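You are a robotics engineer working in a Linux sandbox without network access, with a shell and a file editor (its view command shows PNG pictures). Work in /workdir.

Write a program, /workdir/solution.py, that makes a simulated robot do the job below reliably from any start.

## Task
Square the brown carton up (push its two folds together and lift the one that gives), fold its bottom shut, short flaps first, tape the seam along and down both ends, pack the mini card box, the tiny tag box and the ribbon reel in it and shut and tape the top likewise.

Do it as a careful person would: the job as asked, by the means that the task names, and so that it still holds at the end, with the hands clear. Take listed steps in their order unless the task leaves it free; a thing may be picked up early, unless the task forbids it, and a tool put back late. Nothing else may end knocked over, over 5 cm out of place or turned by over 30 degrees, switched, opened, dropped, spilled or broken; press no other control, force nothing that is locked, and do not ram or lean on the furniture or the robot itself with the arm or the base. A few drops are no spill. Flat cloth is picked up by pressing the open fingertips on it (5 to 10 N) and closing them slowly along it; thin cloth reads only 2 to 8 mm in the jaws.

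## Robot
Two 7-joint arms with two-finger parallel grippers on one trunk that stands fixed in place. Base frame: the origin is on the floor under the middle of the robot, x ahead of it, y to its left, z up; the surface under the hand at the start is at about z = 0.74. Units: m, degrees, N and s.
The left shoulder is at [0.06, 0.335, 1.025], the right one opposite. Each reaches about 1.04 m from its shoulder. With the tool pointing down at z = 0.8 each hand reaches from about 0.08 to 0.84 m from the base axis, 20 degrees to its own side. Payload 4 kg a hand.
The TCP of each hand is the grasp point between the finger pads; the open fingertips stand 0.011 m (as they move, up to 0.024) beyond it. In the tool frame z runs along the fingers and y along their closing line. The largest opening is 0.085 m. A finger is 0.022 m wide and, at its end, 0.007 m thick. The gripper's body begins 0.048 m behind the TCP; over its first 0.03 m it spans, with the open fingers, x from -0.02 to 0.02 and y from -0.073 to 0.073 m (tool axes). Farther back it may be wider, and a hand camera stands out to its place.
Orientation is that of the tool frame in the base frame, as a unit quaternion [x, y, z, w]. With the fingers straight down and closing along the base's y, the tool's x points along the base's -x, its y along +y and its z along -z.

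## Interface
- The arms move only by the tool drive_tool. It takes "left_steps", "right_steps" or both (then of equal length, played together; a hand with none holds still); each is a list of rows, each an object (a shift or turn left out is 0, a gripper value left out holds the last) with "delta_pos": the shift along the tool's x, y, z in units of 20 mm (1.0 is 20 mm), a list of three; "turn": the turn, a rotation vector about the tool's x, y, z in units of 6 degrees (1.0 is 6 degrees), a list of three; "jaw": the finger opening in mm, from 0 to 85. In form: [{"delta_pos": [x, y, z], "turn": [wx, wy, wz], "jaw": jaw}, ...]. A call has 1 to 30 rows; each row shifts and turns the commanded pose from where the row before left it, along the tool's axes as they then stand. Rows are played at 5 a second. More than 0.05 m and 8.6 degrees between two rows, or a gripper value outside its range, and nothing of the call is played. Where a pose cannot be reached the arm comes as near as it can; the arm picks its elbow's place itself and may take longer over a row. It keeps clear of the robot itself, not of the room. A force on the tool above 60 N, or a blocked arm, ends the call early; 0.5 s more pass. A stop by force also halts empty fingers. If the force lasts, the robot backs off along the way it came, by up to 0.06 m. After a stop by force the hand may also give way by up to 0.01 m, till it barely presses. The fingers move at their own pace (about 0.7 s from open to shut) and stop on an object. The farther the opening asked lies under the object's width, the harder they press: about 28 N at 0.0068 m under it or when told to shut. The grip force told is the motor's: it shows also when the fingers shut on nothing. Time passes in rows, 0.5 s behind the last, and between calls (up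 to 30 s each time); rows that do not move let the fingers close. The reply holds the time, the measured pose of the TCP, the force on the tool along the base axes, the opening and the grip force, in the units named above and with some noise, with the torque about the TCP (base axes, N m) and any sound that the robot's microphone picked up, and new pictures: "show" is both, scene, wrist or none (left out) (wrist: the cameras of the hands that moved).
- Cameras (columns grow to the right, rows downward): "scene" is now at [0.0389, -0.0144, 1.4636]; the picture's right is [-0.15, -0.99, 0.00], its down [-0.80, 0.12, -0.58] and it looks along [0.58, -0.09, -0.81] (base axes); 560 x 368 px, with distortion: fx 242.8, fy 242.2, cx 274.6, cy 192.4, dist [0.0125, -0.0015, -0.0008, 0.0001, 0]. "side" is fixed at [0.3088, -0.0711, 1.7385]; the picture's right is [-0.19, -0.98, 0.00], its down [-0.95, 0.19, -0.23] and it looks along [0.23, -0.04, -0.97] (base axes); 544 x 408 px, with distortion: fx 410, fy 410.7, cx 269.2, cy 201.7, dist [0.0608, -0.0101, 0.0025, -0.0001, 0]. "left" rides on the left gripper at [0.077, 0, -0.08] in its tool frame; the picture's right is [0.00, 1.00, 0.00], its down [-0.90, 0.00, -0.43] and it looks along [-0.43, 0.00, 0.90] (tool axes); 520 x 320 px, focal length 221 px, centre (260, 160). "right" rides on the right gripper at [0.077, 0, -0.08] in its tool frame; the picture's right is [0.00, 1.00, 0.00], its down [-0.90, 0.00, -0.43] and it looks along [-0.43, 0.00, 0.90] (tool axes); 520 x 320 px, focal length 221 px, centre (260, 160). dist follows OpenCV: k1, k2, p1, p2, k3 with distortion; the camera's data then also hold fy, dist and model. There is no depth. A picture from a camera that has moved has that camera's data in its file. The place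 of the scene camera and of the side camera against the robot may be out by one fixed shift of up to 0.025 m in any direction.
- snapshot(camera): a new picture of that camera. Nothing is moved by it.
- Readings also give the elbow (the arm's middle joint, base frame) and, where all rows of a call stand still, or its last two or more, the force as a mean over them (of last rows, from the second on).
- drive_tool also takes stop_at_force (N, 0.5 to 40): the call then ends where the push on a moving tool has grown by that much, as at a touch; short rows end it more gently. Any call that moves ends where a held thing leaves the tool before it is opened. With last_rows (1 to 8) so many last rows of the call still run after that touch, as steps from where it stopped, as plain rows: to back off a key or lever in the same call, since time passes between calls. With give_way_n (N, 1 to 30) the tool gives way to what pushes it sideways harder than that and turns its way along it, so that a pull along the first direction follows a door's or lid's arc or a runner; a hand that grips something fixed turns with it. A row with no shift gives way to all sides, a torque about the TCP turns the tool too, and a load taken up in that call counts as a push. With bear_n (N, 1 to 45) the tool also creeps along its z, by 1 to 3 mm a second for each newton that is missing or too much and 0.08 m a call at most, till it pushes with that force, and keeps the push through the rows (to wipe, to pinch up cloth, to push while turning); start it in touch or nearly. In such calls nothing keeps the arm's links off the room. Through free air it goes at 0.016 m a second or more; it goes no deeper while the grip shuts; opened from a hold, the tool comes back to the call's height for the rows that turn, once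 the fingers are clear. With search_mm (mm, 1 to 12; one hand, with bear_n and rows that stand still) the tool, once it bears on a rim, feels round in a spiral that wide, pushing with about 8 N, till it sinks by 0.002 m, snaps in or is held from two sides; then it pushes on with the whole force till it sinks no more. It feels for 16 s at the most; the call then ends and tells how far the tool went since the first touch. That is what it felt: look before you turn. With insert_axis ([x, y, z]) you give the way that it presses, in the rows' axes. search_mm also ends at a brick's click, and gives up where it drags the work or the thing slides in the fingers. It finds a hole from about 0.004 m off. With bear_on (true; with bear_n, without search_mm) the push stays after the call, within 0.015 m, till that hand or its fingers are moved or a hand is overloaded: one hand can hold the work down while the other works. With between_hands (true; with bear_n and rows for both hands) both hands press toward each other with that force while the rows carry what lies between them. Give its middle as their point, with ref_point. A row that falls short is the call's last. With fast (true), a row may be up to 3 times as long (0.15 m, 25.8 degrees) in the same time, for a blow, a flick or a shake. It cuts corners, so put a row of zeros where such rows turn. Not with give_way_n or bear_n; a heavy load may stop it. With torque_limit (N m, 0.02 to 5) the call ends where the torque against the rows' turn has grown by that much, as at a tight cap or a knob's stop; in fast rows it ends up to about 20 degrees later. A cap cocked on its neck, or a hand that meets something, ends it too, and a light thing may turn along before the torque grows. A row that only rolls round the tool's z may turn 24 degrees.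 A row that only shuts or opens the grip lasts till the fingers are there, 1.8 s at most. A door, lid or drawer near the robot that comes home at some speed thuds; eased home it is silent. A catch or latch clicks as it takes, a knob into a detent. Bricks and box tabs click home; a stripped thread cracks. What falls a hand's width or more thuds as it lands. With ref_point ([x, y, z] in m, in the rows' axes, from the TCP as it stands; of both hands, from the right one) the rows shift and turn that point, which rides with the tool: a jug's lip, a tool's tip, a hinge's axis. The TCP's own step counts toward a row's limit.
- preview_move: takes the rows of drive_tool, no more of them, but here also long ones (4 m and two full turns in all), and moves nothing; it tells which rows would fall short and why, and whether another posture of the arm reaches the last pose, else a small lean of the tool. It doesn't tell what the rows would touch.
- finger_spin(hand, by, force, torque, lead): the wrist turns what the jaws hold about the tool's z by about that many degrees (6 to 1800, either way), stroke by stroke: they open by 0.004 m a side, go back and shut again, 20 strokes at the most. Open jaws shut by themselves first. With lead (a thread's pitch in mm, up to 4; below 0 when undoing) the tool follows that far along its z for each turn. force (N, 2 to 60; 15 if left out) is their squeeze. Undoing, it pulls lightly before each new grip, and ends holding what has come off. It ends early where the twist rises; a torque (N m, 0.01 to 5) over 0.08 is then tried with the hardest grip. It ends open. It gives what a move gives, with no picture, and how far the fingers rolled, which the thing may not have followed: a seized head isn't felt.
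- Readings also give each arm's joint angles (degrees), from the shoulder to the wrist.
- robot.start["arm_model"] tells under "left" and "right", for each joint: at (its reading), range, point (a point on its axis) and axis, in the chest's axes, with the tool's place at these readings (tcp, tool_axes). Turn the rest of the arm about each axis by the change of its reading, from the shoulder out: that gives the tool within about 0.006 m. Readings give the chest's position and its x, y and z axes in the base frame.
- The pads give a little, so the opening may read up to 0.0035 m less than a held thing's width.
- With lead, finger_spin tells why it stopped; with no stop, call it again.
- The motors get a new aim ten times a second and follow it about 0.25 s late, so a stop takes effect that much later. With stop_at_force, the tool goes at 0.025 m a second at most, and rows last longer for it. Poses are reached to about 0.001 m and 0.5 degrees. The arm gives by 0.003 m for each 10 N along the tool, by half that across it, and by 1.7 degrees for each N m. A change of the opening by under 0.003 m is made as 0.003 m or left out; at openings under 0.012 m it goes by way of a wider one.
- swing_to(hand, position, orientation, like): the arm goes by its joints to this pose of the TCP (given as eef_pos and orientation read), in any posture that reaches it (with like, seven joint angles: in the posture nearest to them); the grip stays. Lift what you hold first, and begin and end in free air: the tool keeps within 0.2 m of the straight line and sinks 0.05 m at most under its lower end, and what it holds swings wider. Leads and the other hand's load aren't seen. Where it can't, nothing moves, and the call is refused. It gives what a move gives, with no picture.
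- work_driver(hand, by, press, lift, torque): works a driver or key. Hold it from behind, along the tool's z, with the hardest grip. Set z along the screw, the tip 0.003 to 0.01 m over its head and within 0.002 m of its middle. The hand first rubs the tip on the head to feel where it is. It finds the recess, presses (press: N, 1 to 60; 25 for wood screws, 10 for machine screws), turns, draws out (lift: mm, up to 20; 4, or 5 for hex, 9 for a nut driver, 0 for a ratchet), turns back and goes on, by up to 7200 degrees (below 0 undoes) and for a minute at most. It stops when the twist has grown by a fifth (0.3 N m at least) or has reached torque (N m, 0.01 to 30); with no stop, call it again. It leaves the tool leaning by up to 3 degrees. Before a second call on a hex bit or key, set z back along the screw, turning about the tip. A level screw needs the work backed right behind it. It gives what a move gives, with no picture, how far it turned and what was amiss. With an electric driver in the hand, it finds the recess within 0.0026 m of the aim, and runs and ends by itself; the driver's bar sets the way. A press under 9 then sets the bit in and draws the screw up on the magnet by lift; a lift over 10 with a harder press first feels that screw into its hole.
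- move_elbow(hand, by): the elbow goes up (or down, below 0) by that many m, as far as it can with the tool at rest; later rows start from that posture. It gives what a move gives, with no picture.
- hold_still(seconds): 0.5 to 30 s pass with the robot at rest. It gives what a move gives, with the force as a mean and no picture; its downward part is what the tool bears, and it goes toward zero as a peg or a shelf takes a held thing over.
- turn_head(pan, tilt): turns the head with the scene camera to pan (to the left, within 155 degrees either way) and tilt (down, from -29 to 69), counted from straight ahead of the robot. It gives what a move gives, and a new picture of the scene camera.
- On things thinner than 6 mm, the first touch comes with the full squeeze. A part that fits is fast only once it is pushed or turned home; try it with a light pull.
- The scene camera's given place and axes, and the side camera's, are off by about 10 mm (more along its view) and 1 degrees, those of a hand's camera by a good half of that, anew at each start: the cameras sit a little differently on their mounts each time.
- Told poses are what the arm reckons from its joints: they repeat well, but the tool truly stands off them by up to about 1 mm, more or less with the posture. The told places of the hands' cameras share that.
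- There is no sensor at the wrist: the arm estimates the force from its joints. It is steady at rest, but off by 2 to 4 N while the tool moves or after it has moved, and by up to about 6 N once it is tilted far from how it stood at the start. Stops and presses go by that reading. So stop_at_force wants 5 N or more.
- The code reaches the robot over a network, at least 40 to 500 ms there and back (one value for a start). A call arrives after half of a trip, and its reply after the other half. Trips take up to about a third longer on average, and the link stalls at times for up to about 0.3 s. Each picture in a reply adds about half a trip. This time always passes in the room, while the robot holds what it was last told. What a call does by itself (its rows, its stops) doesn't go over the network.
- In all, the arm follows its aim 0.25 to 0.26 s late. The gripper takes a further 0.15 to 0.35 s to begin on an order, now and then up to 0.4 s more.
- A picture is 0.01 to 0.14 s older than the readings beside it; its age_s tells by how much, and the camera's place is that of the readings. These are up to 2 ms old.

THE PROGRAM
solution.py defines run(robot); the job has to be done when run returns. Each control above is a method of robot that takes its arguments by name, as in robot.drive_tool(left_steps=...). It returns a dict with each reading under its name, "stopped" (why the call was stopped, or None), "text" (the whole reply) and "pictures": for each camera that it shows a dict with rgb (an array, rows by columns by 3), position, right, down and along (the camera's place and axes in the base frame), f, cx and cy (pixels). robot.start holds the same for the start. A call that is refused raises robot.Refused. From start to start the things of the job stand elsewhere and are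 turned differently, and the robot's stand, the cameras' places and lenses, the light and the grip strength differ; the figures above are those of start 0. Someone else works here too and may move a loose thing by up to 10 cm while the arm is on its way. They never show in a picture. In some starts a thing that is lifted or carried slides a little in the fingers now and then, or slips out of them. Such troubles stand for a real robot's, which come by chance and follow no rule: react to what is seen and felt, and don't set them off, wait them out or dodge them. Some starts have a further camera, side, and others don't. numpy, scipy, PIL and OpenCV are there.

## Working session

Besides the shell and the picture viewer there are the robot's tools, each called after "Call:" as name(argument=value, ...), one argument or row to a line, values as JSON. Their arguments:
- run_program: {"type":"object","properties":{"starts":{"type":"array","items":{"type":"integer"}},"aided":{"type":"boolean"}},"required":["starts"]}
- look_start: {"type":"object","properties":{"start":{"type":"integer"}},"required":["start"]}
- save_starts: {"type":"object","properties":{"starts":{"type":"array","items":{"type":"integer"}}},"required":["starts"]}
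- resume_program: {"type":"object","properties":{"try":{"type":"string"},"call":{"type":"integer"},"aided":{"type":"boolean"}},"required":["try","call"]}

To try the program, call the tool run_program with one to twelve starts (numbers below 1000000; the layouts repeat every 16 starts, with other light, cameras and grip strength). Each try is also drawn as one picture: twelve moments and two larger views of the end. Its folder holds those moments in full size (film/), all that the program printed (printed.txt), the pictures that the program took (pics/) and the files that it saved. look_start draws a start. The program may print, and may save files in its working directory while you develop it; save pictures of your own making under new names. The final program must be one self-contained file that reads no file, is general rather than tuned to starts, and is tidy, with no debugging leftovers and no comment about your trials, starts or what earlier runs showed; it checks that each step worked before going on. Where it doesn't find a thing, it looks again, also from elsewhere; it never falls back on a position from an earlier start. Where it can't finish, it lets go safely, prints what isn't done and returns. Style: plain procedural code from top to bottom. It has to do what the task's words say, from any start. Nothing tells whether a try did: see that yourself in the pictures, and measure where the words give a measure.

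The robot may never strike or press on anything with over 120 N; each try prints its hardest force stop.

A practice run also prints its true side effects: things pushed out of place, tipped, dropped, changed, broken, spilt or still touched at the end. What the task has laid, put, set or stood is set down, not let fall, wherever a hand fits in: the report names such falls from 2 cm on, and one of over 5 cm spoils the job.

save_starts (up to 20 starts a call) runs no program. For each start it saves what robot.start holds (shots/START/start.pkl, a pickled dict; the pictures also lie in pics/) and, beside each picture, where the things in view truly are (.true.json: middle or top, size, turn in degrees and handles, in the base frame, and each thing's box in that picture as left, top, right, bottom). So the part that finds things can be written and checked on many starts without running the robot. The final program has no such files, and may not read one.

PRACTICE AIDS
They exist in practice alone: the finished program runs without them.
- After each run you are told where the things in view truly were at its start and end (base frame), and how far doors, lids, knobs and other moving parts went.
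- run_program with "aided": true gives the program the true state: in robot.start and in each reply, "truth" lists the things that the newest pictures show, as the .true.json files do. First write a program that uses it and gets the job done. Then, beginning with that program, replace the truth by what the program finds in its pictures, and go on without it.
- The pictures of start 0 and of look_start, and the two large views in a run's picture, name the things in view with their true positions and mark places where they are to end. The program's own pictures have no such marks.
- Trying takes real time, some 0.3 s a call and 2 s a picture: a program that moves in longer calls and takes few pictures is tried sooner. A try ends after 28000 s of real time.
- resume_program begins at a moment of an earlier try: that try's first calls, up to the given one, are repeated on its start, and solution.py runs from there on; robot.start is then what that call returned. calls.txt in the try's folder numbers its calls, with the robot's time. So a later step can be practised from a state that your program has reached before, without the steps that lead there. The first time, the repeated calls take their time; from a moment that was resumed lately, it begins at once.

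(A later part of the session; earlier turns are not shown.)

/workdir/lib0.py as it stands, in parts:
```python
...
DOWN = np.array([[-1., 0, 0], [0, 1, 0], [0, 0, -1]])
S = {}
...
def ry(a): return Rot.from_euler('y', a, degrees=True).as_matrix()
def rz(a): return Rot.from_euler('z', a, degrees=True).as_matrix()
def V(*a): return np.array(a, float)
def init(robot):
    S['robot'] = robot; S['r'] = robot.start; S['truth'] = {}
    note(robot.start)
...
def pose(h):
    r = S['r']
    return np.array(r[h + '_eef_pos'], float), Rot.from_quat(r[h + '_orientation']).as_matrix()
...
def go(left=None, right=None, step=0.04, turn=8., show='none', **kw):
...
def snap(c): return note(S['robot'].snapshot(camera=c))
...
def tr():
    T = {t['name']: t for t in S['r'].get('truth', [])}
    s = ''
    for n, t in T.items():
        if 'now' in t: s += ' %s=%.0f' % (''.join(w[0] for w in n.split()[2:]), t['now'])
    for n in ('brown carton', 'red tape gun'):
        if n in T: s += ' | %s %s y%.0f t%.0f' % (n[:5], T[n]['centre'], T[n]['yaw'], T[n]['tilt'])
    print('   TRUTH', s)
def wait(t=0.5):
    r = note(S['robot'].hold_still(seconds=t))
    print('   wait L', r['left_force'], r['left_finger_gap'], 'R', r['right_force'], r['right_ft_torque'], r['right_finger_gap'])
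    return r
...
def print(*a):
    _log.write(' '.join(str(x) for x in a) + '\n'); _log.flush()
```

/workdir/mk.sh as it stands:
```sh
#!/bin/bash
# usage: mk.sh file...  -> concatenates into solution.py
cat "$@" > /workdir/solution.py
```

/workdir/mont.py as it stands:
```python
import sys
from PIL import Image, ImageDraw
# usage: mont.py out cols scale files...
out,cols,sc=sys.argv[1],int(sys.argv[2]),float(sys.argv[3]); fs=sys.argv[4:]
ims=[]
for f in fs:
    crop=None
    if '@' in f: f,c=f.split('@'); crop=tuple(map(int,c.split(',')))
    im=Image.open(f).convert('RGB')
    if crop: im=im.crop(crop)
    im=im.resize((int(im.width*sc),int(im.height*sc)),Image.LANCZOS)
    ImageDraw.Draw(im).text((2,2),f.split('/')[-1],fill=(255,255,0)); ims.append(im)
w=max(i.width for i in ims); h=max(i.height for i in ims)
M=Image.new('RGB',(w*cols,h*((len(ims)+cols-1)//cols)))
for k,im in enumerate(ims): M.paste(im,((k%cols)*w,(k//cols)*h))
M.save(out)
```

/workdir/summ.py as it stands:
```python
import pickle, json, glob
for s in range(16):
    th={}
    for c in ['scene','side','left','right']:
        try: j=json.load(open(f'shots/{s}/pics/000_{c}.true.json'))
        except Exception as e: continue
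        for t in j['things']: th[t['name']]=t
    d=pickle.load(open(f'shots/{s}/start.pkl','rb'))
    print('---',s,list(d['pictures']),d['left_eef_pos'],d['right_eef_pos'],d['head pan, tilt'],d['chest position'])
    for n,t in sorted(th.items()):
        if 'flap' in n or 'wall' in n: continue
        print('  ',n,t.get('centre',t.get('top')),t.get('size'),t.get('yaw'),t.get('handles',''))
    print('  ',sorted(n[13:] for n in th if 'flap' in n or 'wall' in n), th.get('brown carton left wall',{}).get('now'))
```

Call:
run_program(
  starts=[0],
  aided=true,
)

```text
start 0: the program ran to its end; ended at 59 s after 27 calls; force stops 1, the hardest at 66 N; side effects: order tags is still touched; picture: runs/007_start0/film.png
truly, at the start (base frame, m): brown carton middle [0.481, -0.077, 0.742], turned -83.0 degrees; mini card box middle [0.633, 0.079, 0.756], turned 9.0 degrees; brown carton inside top [0.442, -0.082, 0.811], turned -83.0 degrees; tiny tag box middle [0.503, 0.1, 0.754], turned 144.0 degrees; ribbon reel middle [0.764, 0.078, 0.753], turned -167.0 degrees; brown carton back top flap middle [0.576, -0.202, 0.75], turned to 0.0 degrees (shut 90.0, open 0.0); brown carton back wall middle [0.497, -0.211, 0.75], turned to 178.0 degrees (shut 90.0, open 0.0); brown carton back bottom flap middle [0.417, -0.221, 0.75], turned to 0.0 degrees (shut 90.0, open 0.0); red tape gun middle [0.538, -0.52, 0.769], turned 5.0 degrees; brown carton front top flap middle [0.56, -0.068, 0.742], turned to 0.0 degrees (shut 90.0, open 0.0); brown carton left top flap middle [0.553, -0.041, 0.748], turned to 0.0 degrees (shut 90.0, open 0.0); brown carton left wall middle [0.478, -0.05, 0.748], turned to 2.0 degrees (shut 90.0, open 0.0); brown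 carton front bottom flap middle [0.401, -0.087, 0.742], turned to 0.0 degrees (shut 90.0, open 0.0); carton leaflet middle [0.878, -0.221, 0.873], turned -81.0 degrees; brown carton left bottom flap middle [0.402, -0.059, 0.748], turned to 0.0 degrees (shut 90.0, open 0.0)
truly, at the end (base frame, m): brown carton middle [0.486, -0.072, 0.742], turned -83.0 degrees; mini card box middle [0.633, 0.079, 0.756], turned 9.0 degrees; brown carton inside top [0.447, -0.077, 0.811], turned -83.0 degrees; tiny tag box middle [0.502, 0.101, 0.754], turned 144.0 degrees; ribbon reel middle [0.764, 0.078, 0.753], turned -167.0 degrees; brown carton left wall middle [0.481, -0.033, 0.782], turned to 32.8 degrees (shut 90.0, open 0.0); brown carton left bottom flap middle [0.406, -0.042, 0.782], turned to 0.0 degrees (shut 90.0, open 0.0); brown carton right wall middle [0.505, -0.224, 0.779], turned to 32.8 degrees (shut 90.0, open 0.0); brown carton left top flap middle [0.557, -0.024, 0.782], turned to 0.0 degrees (shut 90.0, open 0.0); brown carton back wall middle [0.5, -0.184, 0.819], turned to 147.2 degrees (shut 90.0, open 0.0); brown carton right bottom flap middle [0.429, -0.233, 0.779], turned to -0.0 degrees (shut 90.0, open 0.0); brown carton right top flap middle [0.581, -0.214, 0.779], turned to -0.0 degrees (shut 90.0, open 0.0); brown carton front bottom flap middle [0.407, -0.082, 0.742], turned to 0.3 degrees (shut 90.0, open 0.0); brown carton front top flap middle [0.566, -0.062, 0.742], turned to 0.1 degrees (shut 90.0, open 0.0); brown carton back bottom flap middle [0.421, -0.194, 0.819], turned to 0.0 degrees (shut 90.0, open 0.0); brown carton back top flap middle [0.58, -0.175, 0.819], turned to 0.0 degrees (shut 90.0, open 0.0)
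truly, parts that move: brown carton back top flap turns from 90 (shut) to 0 (open) degrees: 0 at the start, 0 to 0 on the way, 0 at the end; brown carton back wall turns from 90 (shut) to 0 (open) degrees: 178 at the start, 85.7 to 178 on the way, 147.2 at the end; brown carton back bottom flap turns from 90 (shut) to 0 (open) degrees: 0 at the start, 0 to 0 on the way, 0 at the end; brown carton front top flap turns from 90 (shut) to 0 (open) degrees: 0 at the start, 0 to 0.1 on the way, 0.1 at the end; brown carton left top flap turns from 90 (shut) to 0 (open) degrees: 0 at the start, 0 to 0 on the way, 0 at the end; brown carton left wall turns from 90 (shut) to 0 (open) degrees: 2 at the start, 2 to 94.3 on the way, 32.8 at the end; brown carton front bottom flap turns from 90 (shut) to 0 (open) degrees: 0 at the start, 0 to 0.3 on the way, 0.3 at the end; brown carton left bottom flap turns from 90 (shut) to 0 (open) degrees: 0 at the start, 0 to 0 on the way, 0 at the end
```

```bash
cd /workdir; R=$(ls -d runs/* | tail -1); grep -E '>>|CONFIG|STOP' $R/log.txt | cut -c1-150
```

```text
>> sq FL [-0.1, 4.4, 3.1] FR [0.6, -3.7, -1.3] 2.0 None [0.481, -0.078, 0.742] 0
>> x 0.320 FL [-0.7, 6.5, 4.1] FR [2.3, -8.5, -0.2] 2.0 None [0.481, -0.075, 0.743] 1
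>> x 0.317 FL [-0.3, 9.8, 4.7] FR [2.4, -12.9, -0.4] 7.1 None [0.48, -0.073, 0.742] 0
>> x 0.315 FL [-0.7, 10.9, 4.9] FR [3.2, -12.9, 1.2] 11.7 None [0.48, -0.072, 0.742] 0
>> x 0.313 FL [-0.5, 11.9, 4.9] FR [2.4, -14.0, 2.5] 18.4 None [0.481, -0.072, 0.742] 0
>> x 0.307 FL [-0.3, 12.2, 4.4] FR [4.5, -12.7, 4.6] 25.6 None [0.481, -0.072, 0.742] 0
>> x 0.295 FL [-0.1, 12.3, 5.3] FR [2.8, -11.4, 6.7] 35.1 None [0.481, -0.073, 0.742] 0
>> tilt FL [-1.2, 20.7, 5.2] FR [3.1, -15.8, 9.2] 37.4 None [0.482, -0.076, 0.744] 2
>>  FL [-1.0, 20.7, 5.0] FR [2.6, -19.7, 20.1] 47.2 None [0.482, -0.076, 0.744] 2
>> tilt FL [-2.5, 27.5, 3.2] FR [3.4, -21.7, 21.8] 50.7 None [0.483, -0.078, 0.749] 4
>> x 0.260 FL [-2.6, 26.8, 3.3] FR [3.4, -31.7, 47.4] 61.1 None [0.483, -0.079, 0.749] 4
STOPPED stopped in row 3 (right hand): the force on the tool passed its limit at 66 N (the readings are from after the stop); the commanded pose is no
>> x 0.230 FL [1.1, 1.3, 3.9] FR [2.1, -2.4, 5.3] 61.7 None [0.483, -0.078, 0.748] 4
>> x 0.210 FL [0.1, 1.1, 1.7] FR [1.2, 0.0, 1.4] 82.0 None [0.487, -0.079, 0.756] 0
>> x 0.190 FL [0.1, 0.2, 1.0] FR [2.1, 0.9, 1.0] 94.3 None [0.487, -0.08, 0.758] 1
>> released FL [0.1, -1.9, 2.2] FR [-0.4, 2.9, -0.4] 38.7 None [0.487, -0.083, 0.742] 0
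>>  FL [0.1, -2.0, 2.3] FR [-0.2, 2.9, -0.4] 38.7 None [0.487, -0.083, 0.742] 0
>> tilt FL [5.5, -4.9, 11.5] FR [0.3, 3.1, 0.1] 38.7 None [0.487, -0.083, 0.742] 0
>> x 0.170 FL [4.3, -3.1, 11.0] FR [2.6, 1.7, 0.8] 33.2 None [0.486, -0.072, 0.742] 0
>> released FL [4.1, -2.6, 11.2] FR [1.3, 1.7, 0.0] 33.2 None [0.486, -0.072, 0.742] 0
>> x 0.150 FL [4.1, -2.5, 10.9] FR [0.5, 2.8, -0.1] 32.8 None [0.486, -0.072, 0.742] 0
>> released FL [4.0, -2.1, 11.1] FR [2.0, 3.3, -0.1] 32.8 None [0.486, -0.072, 0.742] 0
>>  FL [4.1, -2.0, 11.1] FR [2.0, 3.3, 0.0] 32.8 None [0.486, -0.072, 0.742] 0
```

```bash
cd /workdir
cat > gun0.py <<'E'

ROLLER = V(0.1415, -0.0505, 0)
def gun_grasp(u=-0.04, tau=0):
    # tool pose in the gun frame with origin at the roller
    return V(u, -0.017, 0.003) - ROLLER, rz(180) @ ry(tau) @ DOWN
def gun_pose(p, travel, phi):
    X = rz(travel)[:, 0]; Z = V(0, 0, 1)
    c, s = np.cos(np.radians(phi)), np.sin(np.radians(phi))
    u = -Z * c + X * s; v = -X * c - Z * s
    G = np.column_stack([u, v, np.cross(u, v)])
    return (p + G @ S['gp'], G @ S['gR'])
def pick_gun(u=-0.04, tau=0):
    g = S['truth']['red tape gun']; G = rz(g['yaw'])
    S['gp'], S['gR'] = gun_grasp(u, tau)
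    p = V(*g['centre']) + G @ (ROLLER + S['gp']); R = G @ S['gR']
    up = V(0, 0, 1)
    go(right=[(p + 0.2 * up, rz(-90) @ DOWN, 45), (p + 0.1 * up, R), (p, R)])
    go(right=[(p, R, 0)]); wait(0.5)
    go(right=[(p + 0.05 * up, R)], step=0.01, show='wrist'); tr()
    return p, R
E
cat > e4.py <<'E'

def run(robot):
    init(robot); S['q'] = 1
    p, R = pick_gun()
    wait(3); tr()
    go(right=[(p + V(0, 0, 0.2), R)])
    go(right=[gun_pose(V(0.55, -0.3, 0.9), 180, -60), gun_pose(V(0.57, -0.15, 0.82), 180, -20)], show='both'); tr()
    R = rz(90) @ ry(20) @ DOWN
    go(left=[(V(0.5, 0.0, 0.85), R, 50), (V(0.5, 0.0, 0.775), R)], show='wrist')
    go(left=[(V(0.5, 0.0, 0.755), R)], stop_at_force=10)
    wait(); f0 = np.array(S['r']['right_force'])
    z = 0.775
    for i in range(12):
        r = go(right=[gun_pose(V(0.57, -0.15, z), 180, -20)]); print('>>', z, np.array(r['right_force']) - f0, r['text'][-200:] if 'sound' in r['text'] else '')
        if r['right_force'][2] - f0[2] > 5: break
        z -= 0.003
    snap('left'); tr()
    for x in (0.55, 0.52, 0.48, 0.44):
        r = go(right=[gun_pose(V(x, -0.15, z), 180, -20)], step=0.008); print('>>', x, np.array(r['right_force']) - f0, r.get('sound'))
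    snap('left'); snap('side'); tr()
    print(r['text'])
E
./mk.sh lib0.py gun0.py e4.py
```

```text
(no output)
```

Call:
run_program(
  starts=[0],
  aided=true,
)

```text
start 0: the program ran to its end; ended at 40 s after 29 calls; force stops 0; side effects: carton left is still touched; carton left top is still touched; tape gun is still touched; picture: runs/008_start0/film.png
truly, at the start (base frame, m): brown carton middle [0.481, -0.077, 0.742], turned -83.0 degrees; mini card box middle [0.633, 0.079, 0.756], turned 9.0 degrees; brown carton inside top [0.442, -0.082, 0.811], turned -83.0 degrees; tiny tag box middle [0.503, 0.1, 0.754], turned 144.0 degrees; ribbon reel middle [0.764, 0.078, 0.753], turned -167.0 degrees; brown carton back top flap middle [0.576, -0.202, 0.75], turned to 0.0 degrees (shut 90.0, open 0.0); brown carton back wall middle [0.497, -0.211, 0.75], turned to 178.0 degrees (shut 90.0, open 0.0); brown carton back bottom flap middle [0.417, -0.221, 0.75], turned to 0.0 degrees (shut 90.0, open 0.0); red tape gun middle [0.538, -0.52, 0.769], turned 5.0 degrees; brown carton front top flap middle [0.56, -0.068, 0.742], turned to 0.0 degrees (shut 90.0, open 0.0); brown carton left top flap middle [0.553, -0.041, 0.748], turned to 0.0 degrees (shut 90.0, open 0.0); brown carton left wall middle [0.478, -0.05, 0.748], turned to 2.0 degrees (shut 90.0, open 0.0); brown carton front bottom flap middle [0.401, -0.087, 0.742], turned to 0.0 degrees (shut 90.0, open 0.0); carton leaflet middle [0.878, -0.221, 0.873], turned -81.0 degrees; brown carton left bottom flap middle [0.402, -0.059, 0.748], turned to 0.0 degrees (shut 90.0, open 0.0)
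truly, at the end (base frame, m): mini card box middle [0.633, 0.079, 0.756], turned 9.0 degrees; tiny tag box middle [0.503, 0.1, 0.754], turned 144.0 degrees; ribbon reel middle [0.764, 0.078, 0.753], turned -167.0 degrees; brown carton left wall middle [0.478, -0.05, 0.748], turned to 2.0 degrees (shut 90.0, open 0.0); brown carton left top flap middle [0.553, -0.041, 0.748], turned to 0.3 degrees (shut 90.0, open 0.0); red tape gun middle [0.44, -0.123, 0.89], turned 68.0 degrees; brown carton front top flap middle [0.56, -0.068, 0.742], turned to 0.0 degrees (shut 90.0, open 0.0); brown carton left bottom flap middle [0.402, -0.059, 0.748], turned to 0.2 degrees (shut 90.0, open 0.0); brown carton front bottom flap middle [0.401, -0.087, 0.742], turned to 0.1 degrees (shut 90.0, open 0.0); brown carton back bottom flap middle [0.417, -0.221, 0.75], turned to 0.0 degrees (shut 90.0, open 0.0); brown carton back wall middle [0.497, -0.211, 0.75], turned to 178.0 degrees (shut 90.0, open 0.0); brown carton back top flap middle [0.576, -0.202, 0.75], turned to 0.0 degrees (shut 90.0, open 0.0); carton leaflet middle [0.878, -0.221, 0.873], turned -81.0 degrees
truly, parts that move: brown carton back top flap turns from 90 (shut) to 0 (open) degrees: 0 at the start, 0 to 0 on the way, 0 at the end; brown carton back wall turns from 90 (shut) to 0 (open) degrees: 178 at the start, 178 to 178 on the way, 178 at the end; brown carton back bottom flap turns from 90 (shut) to 0 (open) degrees: 0 at the start, 0 to 0 on the way, 0 at the end; brown carton front top flap turns from 90 (shut) to 0 (open) degrees: 0 at the start, 0 to 0.1 on the way, 0 at the end; brown carton left top flap turns from 90 (shut) to 0 (open) degrees: 0 at the start, 0 to 0.4 on the way, 0.3 at the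 end; brown carton left wall turns from 90 (shut) to 0 (open) degrees: 2 at the start, 2 to 2 on the way, 2 at the end; brown carton front bottom flap turns from 90 (shut) to 0 (open) degrees: 0 at the start, 0 to 0.1 on the way, 0.1 at the end; brown carton left bottom flap turns from 90 (shut) to 0 (open) degrees: 0 at the start, 0 to 0.2 on the way, 0.2 at the end
```

```bash
cd /workdir; R=$(ls -d runs/* | tail -1); sed 's/TRUTH.*| red/TRUTH red/' $R/log.txt | grep -vE '^(left|right|chest|head)' | cut -c1-150; ls $R/pics/*.png | grep -v 000_;  python3 mont.py tmp/a.png 3 1 $(ls $R/pics/*.png | grep -v 000_)
```

```text
 t5.8 right [ 0.4996 -0.5406  0.7715] err [-0.  -0.2 -0.5] 0.5 F [0.0, 0.9, -0.2] gap 0.0452 q [-34, 45, -13, 97, 15, 40, 18]
 t7.0 right [ 0.4994 -0.5402  0.7728] err [-0.2  0.2  0.8] 0.5 F [-0.1, 0.8, -0.7] gap 0.022 q [-34, 45, -13, 98, 15, 39, 18]
   wait L [0.5, -1.0, 0.0] 0.0853 R [-1.5, 1.1, 0.6] [-0.25, 0.16, -0.06] 0.022
 t9.8 right [ 0.4997 -0.5409  0.8217] err [ 0.1 -0.5 -0.3] 0.3 F [-0.5, 1.3, -2.6] gap 0.022 q [-35, 40, -14, 96, 13, 46, 19]
   TRUTH red t [0.542, -0.519, 0.808] y5 t16
   wait L [0.4, -0.9, 0.0] 0.0853 R [0.0, 0.6, -1.2] [-0.14, 0.0, -0.09] 0.022
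   TRUTH red t [0.542, -0.52, 0.808] y5 t16
 t14.7 right [ 0.4997 -0.5401  0.9713] err [ 0.1  0.3 -0.7] 0.7 F [0.2, 0.6, -4.2] gap 0.022 q [-37, 30, -18, 83, 10, 70, 22]
 t18.9 right [ 0.5397 -0.1523  1.0017] err [ 0.3  0.7 -0.3] 0.5 F [2.3, 3.4, -4.7] gap 0.022 q [-32, 58, -27, 96, -64, 79, -15]
   TRUTH red t [0.571, -0.124, 0.966] y66 t125
 t22.3 left [ 0.5001 -0.0005  0.776 ] err [ 0.1 -0.5  1. ] 0.2 F [1.2, -3.4, 2.8] gap 0.0504 q [19, 47, -13, 96, -17, 29, 77]
STOPPED stopped in row 1 (left hand): the force on the tool changed by as much as was asked; the commanded pose now lies on the row's line, as far alo
 t23.6 left [ 0.5005 -0.0005  0.7713] err [ 0.5 -0.5 16.3] 0.2 F [-0.7, -1.8, 4.0] gap 0.0504 q [19, 48, -13, 96, -17, 29, 77]
   wait L [-0.6, -2.1, 3.9] 0.0504 R [1.3, 2.6, -3.8] [-0.04, 0.04, -0.31] 0.022
 t25.6 right [ 0.5395 -0.1531  0.957 ] err [ 0.1 -0.1 -0. ] 0.2 F [2.0, 3.1, -2.9] gap 0.022 q [-31, 63, -26, 94, -62, 79, -12]
>> 0.775 [0.7 0.5 0.9] 
 t26.3 right [ 0.5393 -0.153   0.9537] err [-0.1  0.  -0.3] 0.3 F [1.5, 3.0, -3.0] gap 0.022 q [-31, 64, -26, 94, -62, 79, -12]
>> 0.772 [0.2 0.4 0.8] 
 t27.1 right [ 0.5394 -0.1532  0.9508] err [-0.  -0.2 -0.2] 0.6 F [1.5, 3.8, -4.5] gap 0.022 q [-32, 64, -26, 95, -63, 78, -10]
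>> 0.769 [ 0.2  1.2 -0.7] 
 t27.9 right [ 0.5396 -0.1523  0.9483] err [0.2 0.7 0.3] 0.2 F [2.6, 3.7, -4.0] gap 0.022 q [-31, 64, -26, 94, -62, 78, -11]
>> 0.766 [ 1.3  1.1 -0.2] 
 t28.7 right [ 0.5397 -0.1529  0.9454] err [0.3 0.1 0.4] 0.1 F [1.9, 4.3, -4.6] gap 0.022 q [-31, 65, -26, 94, -62, 78, -11]
>> 0.763 [ 0.6  1.7 -0.8] 
 t29.5 right [ 0.5396 -0.1532  0.9415] err [ 0.2 -0.2 -0.5] 0.3 F [1.6, 2.5, -3.8] gap 0.022 q [-31, 65, -25, 94, -62, 78, -10]
>> 0.76 [ 0.3 -0.1  0. ] 
 t30.2 right [ 0.539  -0.1532  0.9395] err [-0.4 -0.2  0.5] 0.5 F [2.3, 5.2, -3.9] gap 0.022 q [-31, 65, -26, 94, -62, 78, -9]
>> 0.757 [ 1.   2.6 -0.1] 
 t31.0 right [ 0.5395 -0.1535  0.9361] err [ 0.1 -0.5  0.1] 0.5 F [1.5, 2.8, -2.6] gap 0.022 q [-31, 66, -25, 94, -62, 78, -10]
>> 0.754 [0.2 0.2 1.2] 
 t31.7 right [ 0.5394 -0.1526  0.9322] err [-0.   0.4 -0.8] 0.5 F [3.1, 2.0, -3.5] gap 0.022 q [-31, 66, -25, 93, -62, 78, -10]
>> 0.751 [ 1.8 -0.6  0.3] 
 t32.5 right [ 0.5397 -0.153   0.9308] err [0.3 0.  0.8] 0.1 F [1.4, 4.8, -4.3] gap 0.022 q [-31, 66, -25, 94, -62, 78, -9]
>> 0.748 [ 0.1  2.2 -0.5] 
 t33.2 right [ 0.5392 -0.1525  0.9276] err [-0.2  0.5  0.6] 0.4 F [2.5, 2.3, -2.1] gap 0.022 q [-31, 67, -25, 94, -62, 78, -9]
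>> 0.745 [ 1.2 -0.3  1.7] 
 t34.0 right [ 0.5389 -0.1529  0.9266] err [-0.5  0.1  2.6] 0.9 F [2.8, 2.8, 4.3] gap 0.022 q [-31, 68, -25, 93, -62, 78, -8]
>> 0.742 [1.5 0.2 8.1] 
   TRUTH red t [0.57, -0.123, 0.891] y66 t126
 t35.2 right [ 0.5204 -0.1531  0.9257] err [ 1.  -0.1  1.7] 1.2 F [2.8, 3.7, 7.3] gap 0.022 q [-32, 67, -25, 97, -62, 78, -6]
>> 0.55 [ 1.5  1.1 11.1] None
 t36.6 right [ 0.4892 -0.1526  0.9243] err [-0.2  0.4  0.3] 0.3 F [3.8, 3.7, 6.3] gap 0.022 q [-34, 65, -25, 104, -62, 75, -2]
>> 0.52 [ 2.5  1.1 10.1] None
 t38.2 right [ 0.449  -0.1533  0.9237] err [-0.4 -0.3 -0.3] 0.3 F [2.8, 3.7, 5.1] gap 0.022 q [-36, 64, -24, 111, -61, 74, 4]
>> 0.48 [1.5 1.1 8.9] None
 t39.7 right [ 0.4101 -0.1536  0.924 ] err [ 0.7 -0.6 -0. ] 0.7 F [3.6, 3.5, 4.2] gap 0.022 q [-38, 63, -24, 118, -61, 72, 8]
>> 0.44 [2.3 0.9 8. ] None
   TRUTH red t [0.44, -0.123, 0.89] y68 t127
time: 39.7
runs/008_start0/pics/005_right.png
runs/008_start0/pics/009_right.png
runs/008_start0/pics/009_scene.png
runs/008_start0/pics/010_left.png
runs/008_start0/pics/027_left.png
runs/008_start0/pics/033_left.png
runs/008_start0/pics/034_side.png
```

View /workdir/tmp/a.png

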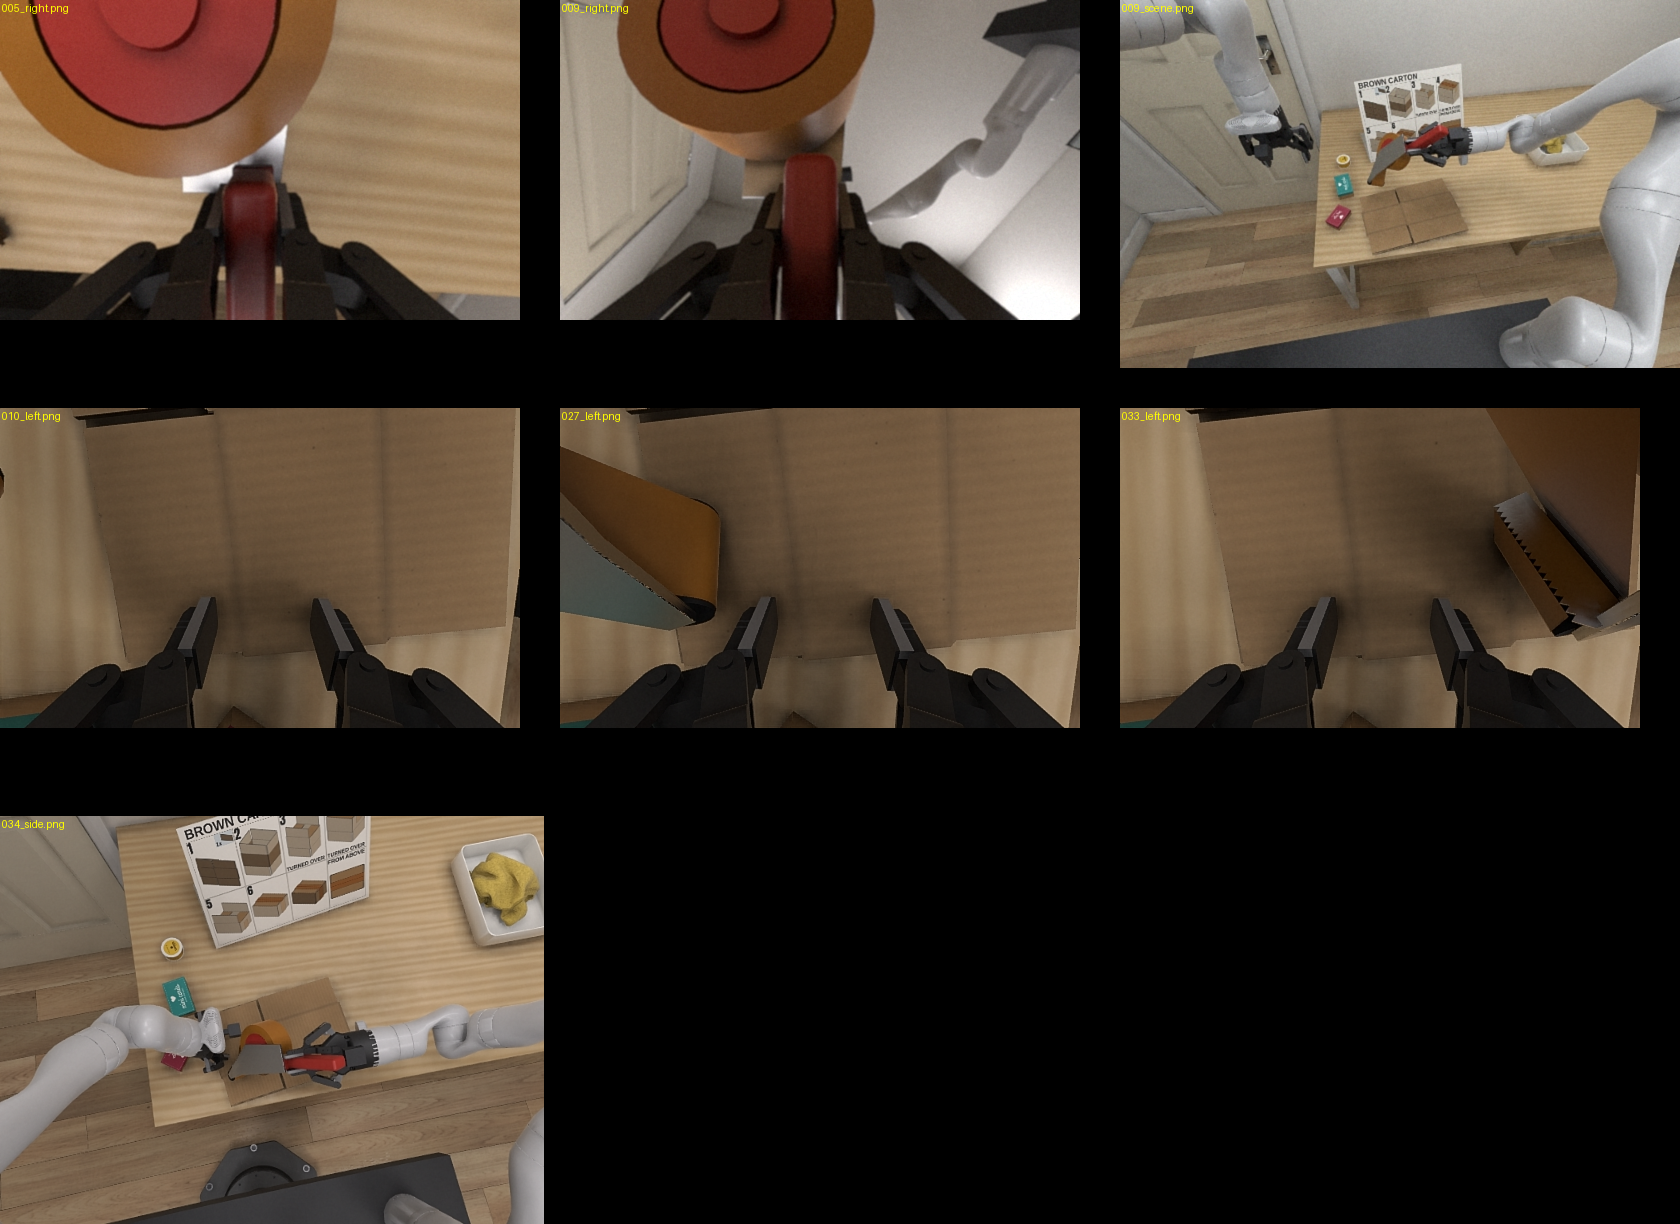

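```bash
cd /workdir; cat >> gun0.py <<'E'
def gun_true():
    from scipy.optimize import least_squares
    g = S['truth']['red tape gun']; p, R = pose('right')
    c = V(*g['centre']); hd = V(*g['handles'][0])
    def res(x):
        G = R @ Rot.from_rotvec(x).as_matrix() @ gun_grasp(0, 30)[1].T
        return np.r_[(G @ V(-0.0928, -0.017, 0) - (hd - c)) / 0.0005, (np.degrees(np.arccos(G[2, 2])) - g['tilt']) / 0.4,
            ((np.degrees(np.arctan2(G[1, 0], G[0, 0])) - g['yaw'] + 180) % 360 - 180) / 0.4 * np.hypot(G[0, 0], G[1, 0])]
    s = least_squares(res, np.zeros(3))
    G = R @ Rot.from_rotvec(s.x).as_matrix() @ gun_grasp(0, 30)[1].T
    roller = c + G @ ROLLER
    gp, gR = G.T @ (p - roller), G.T @ R
    print('   GUN roller', roller, 'tcp in gun', gp + ROLLER, 'rot', Rot.from_matrix(gR @ (rz(180) @ DOWN).T).as_rotvec(degrees=True).round(1), 'res %.1f' % s.cost)
    return gp, gR
E
cat > e4.py <<'E'

def run(robot):
    init(robot)
    snap('scene')
    S['gp'], S['gR'] = gun_true()
    go(right=[gun_pose(V(0.57, -0.15, 0.82), 180, -30)])
    R = rz(90) @ ry(-10) @ DOWN
    go(left=[(V(0.5, 0.0, 0.85), R, 50), (V(0.5, 0.0, 0.775), R)])
    go(left=[(V(0.5, 0.0, 0.755), R)], stop_at_force=10)
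    p, _ = pose('left'); go(left=[(p - V(0, 0, 0.003), R)])
    snap('scene'); S['gp'], S['gR'] = gun_true()
    wait(); f0 = np.array(S['r']['right_force'])
    z = 0.768
    for i in range(12):
        r = go(right=[gun_pose(V(0.57, -0.15, z), 180, -30)]); print('>>', z, np.array(r['right_force']) - f0, r['text'][-200:] if 'sound' in r['text'] else '')
        if r['right_force'][2] - f0[2] > 6: break
        z -= 0.003
    gun_true()
    for x in (0.55, 0.52, 0.48, 0.44):
        r = go(right=[gun_pose(V(x, -0.15, z), 180, -30)], step=0.008); print('>>', x, np.array(r['right_force']) - f0, r.get('sound'))
    snap('scene'); snap('side'); gun_true()
    for dz in (0.01, 0.03, 0.06):
        r = go(right=[gun_pose(V(x, -0.15, z + dz), 180, -30)], step=0.008); print('>>', dz, np.array(r['right_force']) - f0, r.get('sound'))
    snap('scene'); snap('side'); gun_true()
E
./mk.sh lib0.py gun0.py e4.py; head -12 runs/008_start0/calls.txt
```

```text
1 5.8 s drive_tool
2 7.0 s drive_tool
3 8.1 s hold_still
4 9.8 s drive_tool
5 13.4 s hold_still
6 14.7 s drive_tool
7 18.9 s drive_tool
8 22.3 s drive_tool
9 23.6 s drive_tool
10 24.6 s hold_still
11 25.6 s drive_tool
12 26.3 s drive_tool
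```

Call:
resume_program(
  try="008_start0",
  call=8,
  aided=true,
)

```text
start 0: the program ran to its end; ended at 42 s after 22 calls; force stops 0; side effects: carton left is still touched; carton left top is still touched; tape gun is still touched; picture: runs/009_start0/film.png
truly, at the start (base frame, m): brown carton middle [0.481, -0.077, 0.742], turned -83.0 degrees; mini card box middle [0.633, 0.079, 0.756], turned 9.0 degrees; brown carton inside top [0.442, -0.082, 0.811], turned -83.0 degrees; tiny tag box middle [0.503, 0.1, 0.754], turned 144.0 degrees; ribbon reel middle [0.764, 0.078, 0.753], turned -167.0 degrees; brown carton back top flap middle [0.576, -0.202, 0.75], turned to 0.0 degrees (shut 90.0, open 0.0); brown carton back wall middle [0.497, -0.211, 0.75], turned to 178.0 degrees (shut 90.0, open 0.0); brown carton back bottom flap middle [0.417, -0.221, 0.75], turned to 0.0 degrees (shut 90.0, open 0.0); red tape gun middle [0.538, -0.52, 0.769], turned 5.0 degrees; brown carton front top flap middle [0.56, -0.068, 0.742], turned to 0.0 degrees (shut 90.0, open 0.0); brown carton left top flap middle [0.553, -0.041, 0.748], turned to 0.0 degrees (shut 90.0, open 0.0); brown carton left wall middle [0.478, -0.05, 0.748], turned to 2.0 degrees (shut 90.0, open 0.0); brown carton front bottom flap middle [0.401, -0.087, 0.742], turned to 0.0 degrees (shut 90.0, open 0.0); carton leaflet middle [0.878, -0.221, 0.873], turned -81.0 degrees; brown carton left bottom flap middle [0.402, -0.059, 0.748], turned to 0.0 degrees (shut 90.0, open 0.0)
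truly, at the end (base frame, m): mini card box middle [0.633, 0.079, 0.756], turned 9.0 degrees; brown carton inside top [0.442, -0.082, 0.811], turned -83.0 degrees; tiny tag box middle [0.503, 0.1, 0.754], turned 144.0 degrees; ribbon reel middle [0.764, 0.078, 0.753], turned -167.0 degrees; brown carton left wall middle [0.478, -0.05, 0.748], turned to 2.0 degrees (shut 90.0, open 0.0); brown carton left top flap middle [0.553, -0.041, 0.748], turned to 0.3 degrees (shut 90.0, open 0.0); red tape gun middle [0.414, -0.15, 0.967], turned 1.0 degrees; brown carton front top flap middle [0.56, -0.068, 0.742], turned to 0.0 degrees (shut 90.0, open 0.0); brown carton left bottom flap middle [0.402, -0.059, 0.748], turned to 0.0 degrees (shut 90.0, open 0.0); brown carton front bottom flap middle [0.401, -0.087, 0.742], turned to 0.1 degrees (shut 90.0, open 0.0); brown carton back wall middle [0.497, -0.211, 0.75], turned to 178.0 degrees (shut 90.0, open 0.0); brown carton back top flap middle [0.576, -0.202, 0.75], turned to 0.4 degrees (shut 90.0, open 0.0); brown carton back bottom flap middle [0.417, -0.221, 0.75], turned to 0.5 degrees (shut 90.0, open 0.0); carton leaflet middle [0.878, -0.221, 0.873], turned -81.0 degrees
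truly, parts that move: brown carton back top flap turns from 90 (shut) to 0 (open) degrees: 0 at the start, 0 to 0.6 on the way, 0.4 at the end; brown carton back wall turns from 90 (shut) to 0 (open) degrees: 178 at the start, 178 to 178 on the way, 178 at the end; brown carton back bottom flap turns from 90 (shut) to 0 (open) degrees: 0 at the start, 0 to 0.5 on the way, 0.5 at the end; brown carton front top flap turns from 90 (shut) to 0 (open) degrees: 0 at the start, 0 to 0.1 on the way, 0 at the end; brown carton left top flap turns from 90 (shut) to 0 (open) degrees: 0 at the start, 0 to 0.4 on the way, 0.3 at the end; brown carton left wall turns from 90 (shut) to 0 (open) degrees: 2 at the start, 2 to 2 on the way, 2 at the end; brown carton front bottom flap turns from 90 (shut) to 0 (open) degrees: 0 at the start, 0 to 0.1 on the way, 0.1 at the end; brown carton left bottom flap turns from 90 (shut) to 0 (open) degrees: 0 at the start, 0 to 0 on the way, 0 at the end
```

```bash
cd /workdir; R=$(ls -d runs/* | tail -1); grep -E '>>|GUN|STOP' $R/log.txt | cut -c1-150;  python3 mont.py tmp/a.png 2 2 $(ls $R/pics/*.png | grep -v 000_ | tail -4 | sed 's/$/@130,100,430,320/')
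```

```text
   GUN roller [ 0.5623 -0.0376  0.8434] tcp in gun [-0.053  -0.0171 -0.0043] rot [ -0.3 -37.8   0.5] res 2.5
STOPPED stopped in row 1 (left hand): the force on the tool changed by as much as was asked; the commanded pose now lies on the row's line, as far alo
   GUN roller [ 0.5699 -0.1497  0.8192] tcp in gun [-0.0531 -0.0168 -0.0043] rot [ -0.5 -37.5   0.5] res 4.6
>> 0.768 [0.8 0.5 0.1] 
>> 0.765 [0.7 0.7 1.6] 
>> 0.762 [ 0.3 -1.4  3.2] 
>> 0.759 [ 0.2 -0.8  8.7] 
   GUN roller [ 0.5741 -0.1485  0.7638] tcp in gun [-0.053  -0.017  -0.0043] rot [ -0.2 -37.8  -0.4] res 0.7
>> 0.55 [ 2.5  1.2 10.8] None
>> 0.52 [ 3.5 -0.6 13.5] None
>> 0.48 [ 3.6 -0.5 15.7] None
>> 0.44 [ 1.9 -1.  16.6] None
   GUN roller [ 0.4474 -0.1529  0.7643] tcp in gun [-0.0526 -0.0168 -0.0042] rot [  1.6 -36.9  -2.4] res 0.5
>> 0.01 [ 1.2 -0.4  6.8] None
>> 0.03 [ 1.1 -1.7  0. ] None
>> 0.06 [ 0.7 -0.9 -0.8] None
   GUN roller [ 0.4431 -0.1495  0.8196] tcp in gun [-0.0534 -0.0167 -0.0042] rot [ -0.2 -37.7  -0.6] res 3.6
```

View /workdir/tmp/a.png

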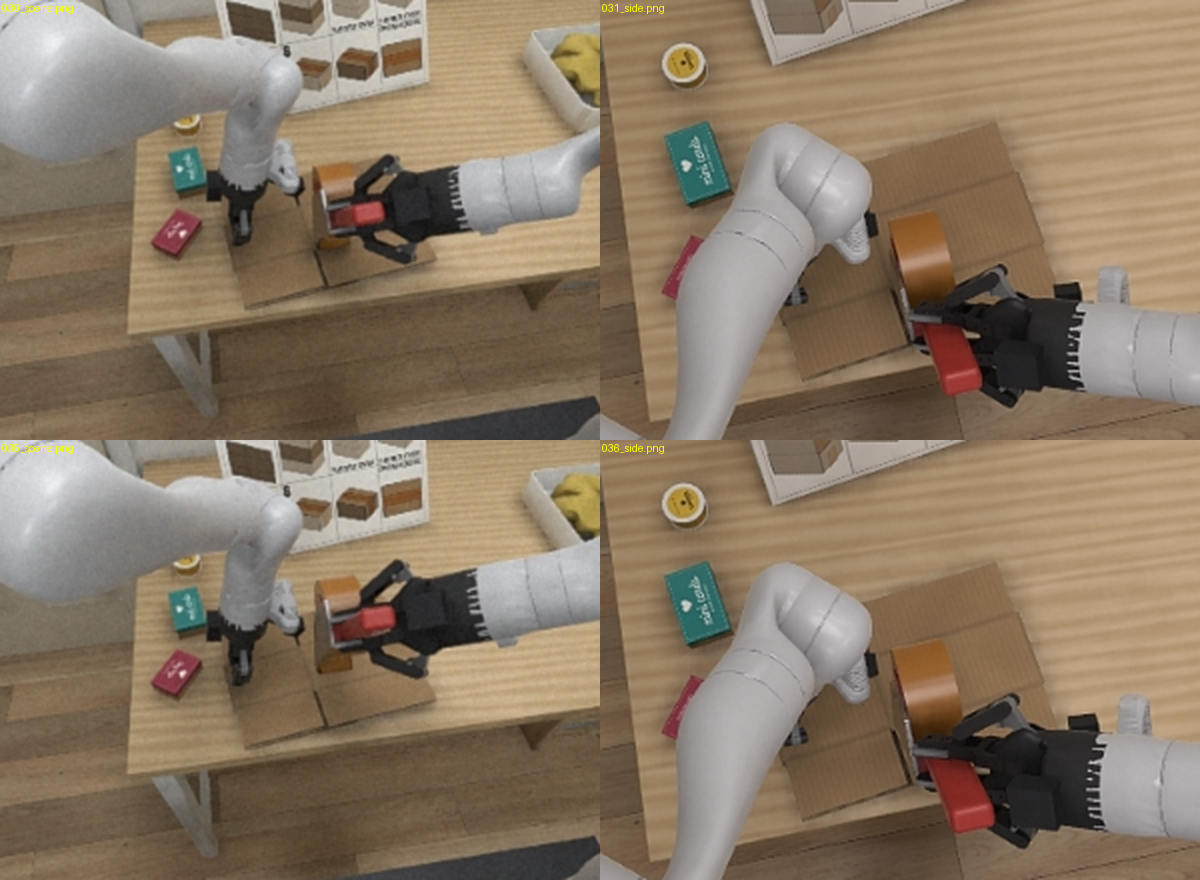

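```bash
cd /workdir; cat > e4.py <<'E'

def run(robot):
    init(robot)
    snap('scene')
    S['gp'], S['gR'] = gun_true()
    go(left=[(V(0.45, 0.25, 1.0), rz(90) @ DOWN)])
    def stroke(p0, p1, phi0, phi1, travel):
        go(right=[gun_pose(V(*p0, 0.82), travel, phi0), gun_pose(V(*p0, 0.775), travel, phi0)])
        wait(); f0 = np.array(S['r']['right_force'])
        z = 0.768
        for i in range(8):
            r = go(right=[gun_pose(V(*p0, z), travel, phi0)])
            if r['right_force'][2] - f0[2] > 5: break
            z -= 0.0025
        print('>> down', z, np.array(r['right_force']) - f0, r.get('sound')); wait(1)
        for k in (0.0, 0.3, 0.6, 1):
            r = go(right=[gun_pose(V(*p0, z) * (1 - k) + k * V(*p1, z + 0.001), travel, phi1)], step=0.008, turn=4); print('>>', k, np.array(r['right_force']) - f0, [l for l in r['text'].split('\n') if 'sound' in l or 'heard' in l])
        r = go(right=[gun_pose(V(*p1, z + 0.06), travel, phi1)], step=0.008); print('>> up', np.array(r['right_force']) - f0, r.get('sound'))
        snap('side'); gun_true()
    stroke((0.49, -0.048), (0.39, -0.06), -45, -45, 187)
    stroke((0.57, -0.04), (0.45, -0.053), 35, -30, 187)
    stroke((0.57, -0.2), (0.45, -0.215), -75, -75, 187)
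    stroke((0.66, -0.36), (0.55, -0.36), -45, -45, 180)
E
./mk.sh lib0.py gun0.py e4.py
```

```text
(no output)
```

Call:
resume_program(
  try="008_start0",
  call=7,
  aided=true,
)

```text
start 0: the program ran to its end; ended at 99 s after 70 calls; force stops 0; side effects: tape gun is still touched; picture: runs/010_start0/film.png
truly, at the start (base frame, m): brown carton middle [0.481, -0.077, 0.742], turned -83.0 degrees; mini card box middle [0.633, 0.079, 0.756], turned 9.0 degrees; brown carton inside top [0.442, -0.082, 0.811], turned -83.0 degrees; tiny tag box middle [0.503, 0.1, 0.754], turned 144.0 degrees; ribbon reel middle [0.764, 0.078, 0.753], turned -167.0 degrees; brown carton back top flap middle [0.576, -0.202, 0.75], turned to 0.0 degrees (shut 90.0, open 0.0); brown carton back wall middle [0.497, -0.211, 0.75], turned to 178.0 degrees (shut 90.0, open 0.0); brown carton back bottom flap middle [0.417, -0.221, 0.75], turned to 0.0 degrees (shut 90.0, open 0.0); red tape gun middle [0.538, -0.52, 0.769], turned 5.0 degrees; brown carton front top flap middle [0.56, -0.068, 0.742], turned to 0.0 degrees (shut 90.0, open 0.0); brown carton left top flap middle [0.553, -0.041, 0.748], turned to 0.0 degrees (shut 90.0, open 0.0); brown carton left wall middle [0.478, -0.05, 0.748], turned to 2.0 degrees (shut 90.0, open 0.0); brown carton front bottom flap middle [0.401, -0.087, 0.742], turned to 0.0 degrees (shut 90.0, open 0.0); carton leaflet middle [0.878, -0.221, 0.873], turned -81.0 degrees; brown carton left bottom flap middle [0.402, -0.059, 0.748], turned to 0.0 degrees (shut 90.0, open 0.0)
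truly, at the end (base frame, m): brown carton middle [0.481, -0.077, 0.742], turned -83.0 degrees; mini card box middle [0.633, 0.079, 0.756], turned 9.0 degrees; brown carton inside top [0.442, -0.082, 0.811], turned -83.0 degrees; tiny tag box middle [0.503, 0.1, 0.754], turned 144.0 degrees; ribbon reel middle [0.764, 0.078, 0.753], turned -167.0 degrees; red tape gun middle [0.48, -0.362, 0.95], turned -12.0 degrees; brown carton right bottom flap middle [0.424, -0.248, 0.744], turned to -0.0 degrees (shut 90.0, open 0.0); brown carton back bottom flap middle [0.417, -0.221, 0.75], turned to 0.0 degrees (shut 90.0, open 0.0); brown carton back wall middle [0.497, -0.211, 0.75], turned to 178.0 degrees (shut 90.0, open 0.0); brown carton back top flap middle [0.576, -0.202, 0.75], turned to 0.0 degrees (shut 90.0, open 0.0); brown carton front bottom flap middle [0.401, -0.087, 0.742], turned to 0.1 degrees (shut 90.0, open 0.0); brown carton left bottom flap middle [0.402, -0.059, 0.748], turned to 0.0 degrees (shut 90.0, open 0.0); brown carton left wall middle [0.478, -0.05, 0.748], turned to 2.0 degrees (shut 90.0, open 0.0); brown carton front top flap middle [0.56, -0.068, 0.742], turned to 0.1 degrees (shut 90.0, open 0.0); brown carton left top flap middle [0.553, -0.041, 0.748], turned to 0.2 degrees (shut 90.0, open 0.0)
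truly, parts that move: brown carton back top flap turns from 90 (shut) to 0 (open) degrees: 0 at the start, 0 to 0 on the way, 0 at the end; brown carton back wall turns from 90 (shut) to 0 (open) degrees: 178 at the start, 178 to 178 on the way, 178 at the end; brown carton back bottom flap turns from 90 (shut) to 0 (open) degrees: 0 at the start, 0 to 0 on the way, 0 at the end; brown carton front top flap turns from 90 (shut) to 0 (open) degrees: 0 at the start, -0.1 to 0.1 on the way, 0.1 at the end; brown carton left top flap turns from 90 (shut) to 0 (open) degrees: 0 at the start, 0 to 0.6 on the way, 0.2 at the end; brown carton left wall turns from 90 (shut) to 0 (open) degrees: 2 at the start, 2 to 2 on the way, 2 at the end; brown carton front bottom flap turns from 90 (shut) to 0 (open) degrees: 0 at the start, 0 to 0.1 on the way, 0.1 at the end; brown carton left bottom flap turns from 90 (shut) to 0 (open) degrees: 0 at the start, 0 to 0 on the way, 0 at the end
```

```bash
cd /workdir; R=$(ls -d runs/* | tail -1); grep -E '>>|GUN|STOP' $R/log.txt | cut -c1-150;  python3 mont.py tmp/a.png 2 1.7 $(ls $R/pics/*side.png | grep -v 000_ | tail -4 | sed 's/$/@130,100,430,320/')
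```

```text
   GUN roller [ 0.5629 -0.0373  0.8436] tcp in gun [-0.0526 -0.0169 -0.0048] rot [  0.2 -38.   -0.1] res 0.6
>> down 0.7480000000000004 [-0.4  0.6 -1.9] None
>> 0.0 [0.6 0.6 0.8] []
>> 0.3 [ 1.   0.5 -0.1] []
>> 0.6 [ 0.4  1.5 -0.2] []
>> 1 [0.7 1.4 0.5] []
>> up [0.8 0.6 0.1] None
   GUN roller [ 0.4891 -0.0469  0.7826] tcp in gun [-0.0526 -0.0172 -0.004 ] rot [ -0.  -37.6   0.3] res 1.6
>> down 0.7480000000000004 [ 0.5 -2.1  0.4] None
>> 0.0 [1.9 1.4 8.5] []
>> 0.3 [ 1.1  1.3 13.7] []
>> 0.6 [ 2.4  0.2 13.1] []
>> 1 [ 2.7  0.1 10. ] []
>> up [ 0.2 -1.3  0. ] None
   GUN roller [ 0.4433 -0.0796  0.8089] tcp in gun [-0.0451 -0.0176 -0.0009] rot [  0.6 -28.9  -0.4] res 3.0
>> down 0.7480000000000004 [-0.7  0.7 -1. ] None
>> 0.0 [ 0.5  0.4 -1.1] []
>> 0.3 [-0.3  1.5  0. ] []
>> 0.6 [-0.5  1.8 -1. ] []
>> 1 [ 0.2 -0.6 -1.1] []
>> up [ 0.3  0.9 -0.6] None
   GUN roller [ 0.502  -0.1375  0.7956] tcp in gun [-0.0447 -0.0172 -0.0008] rot [  0.5 -29.4   0.5] res 3.8
>> down 0.7480000000000004 [1.2 0.5 0. ] None
>> 0.0 [ 0.   0.8 -0.3] []
>> 0.3 [-0.3  0.1 -1.7] []
>> 0.6 [ 2.  -0.7 -0.3] []
>> 1 [-0.5  0.5  0.6] []
>> up [-0.5 -0.4 -0.5] None
   GUN roller [ 0.542  -0.3829  0.8148] tcp in gun [-0.0448 -0.0173 -0.0008] rot [  0.3 -29.3   0.4] res 1.1
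```

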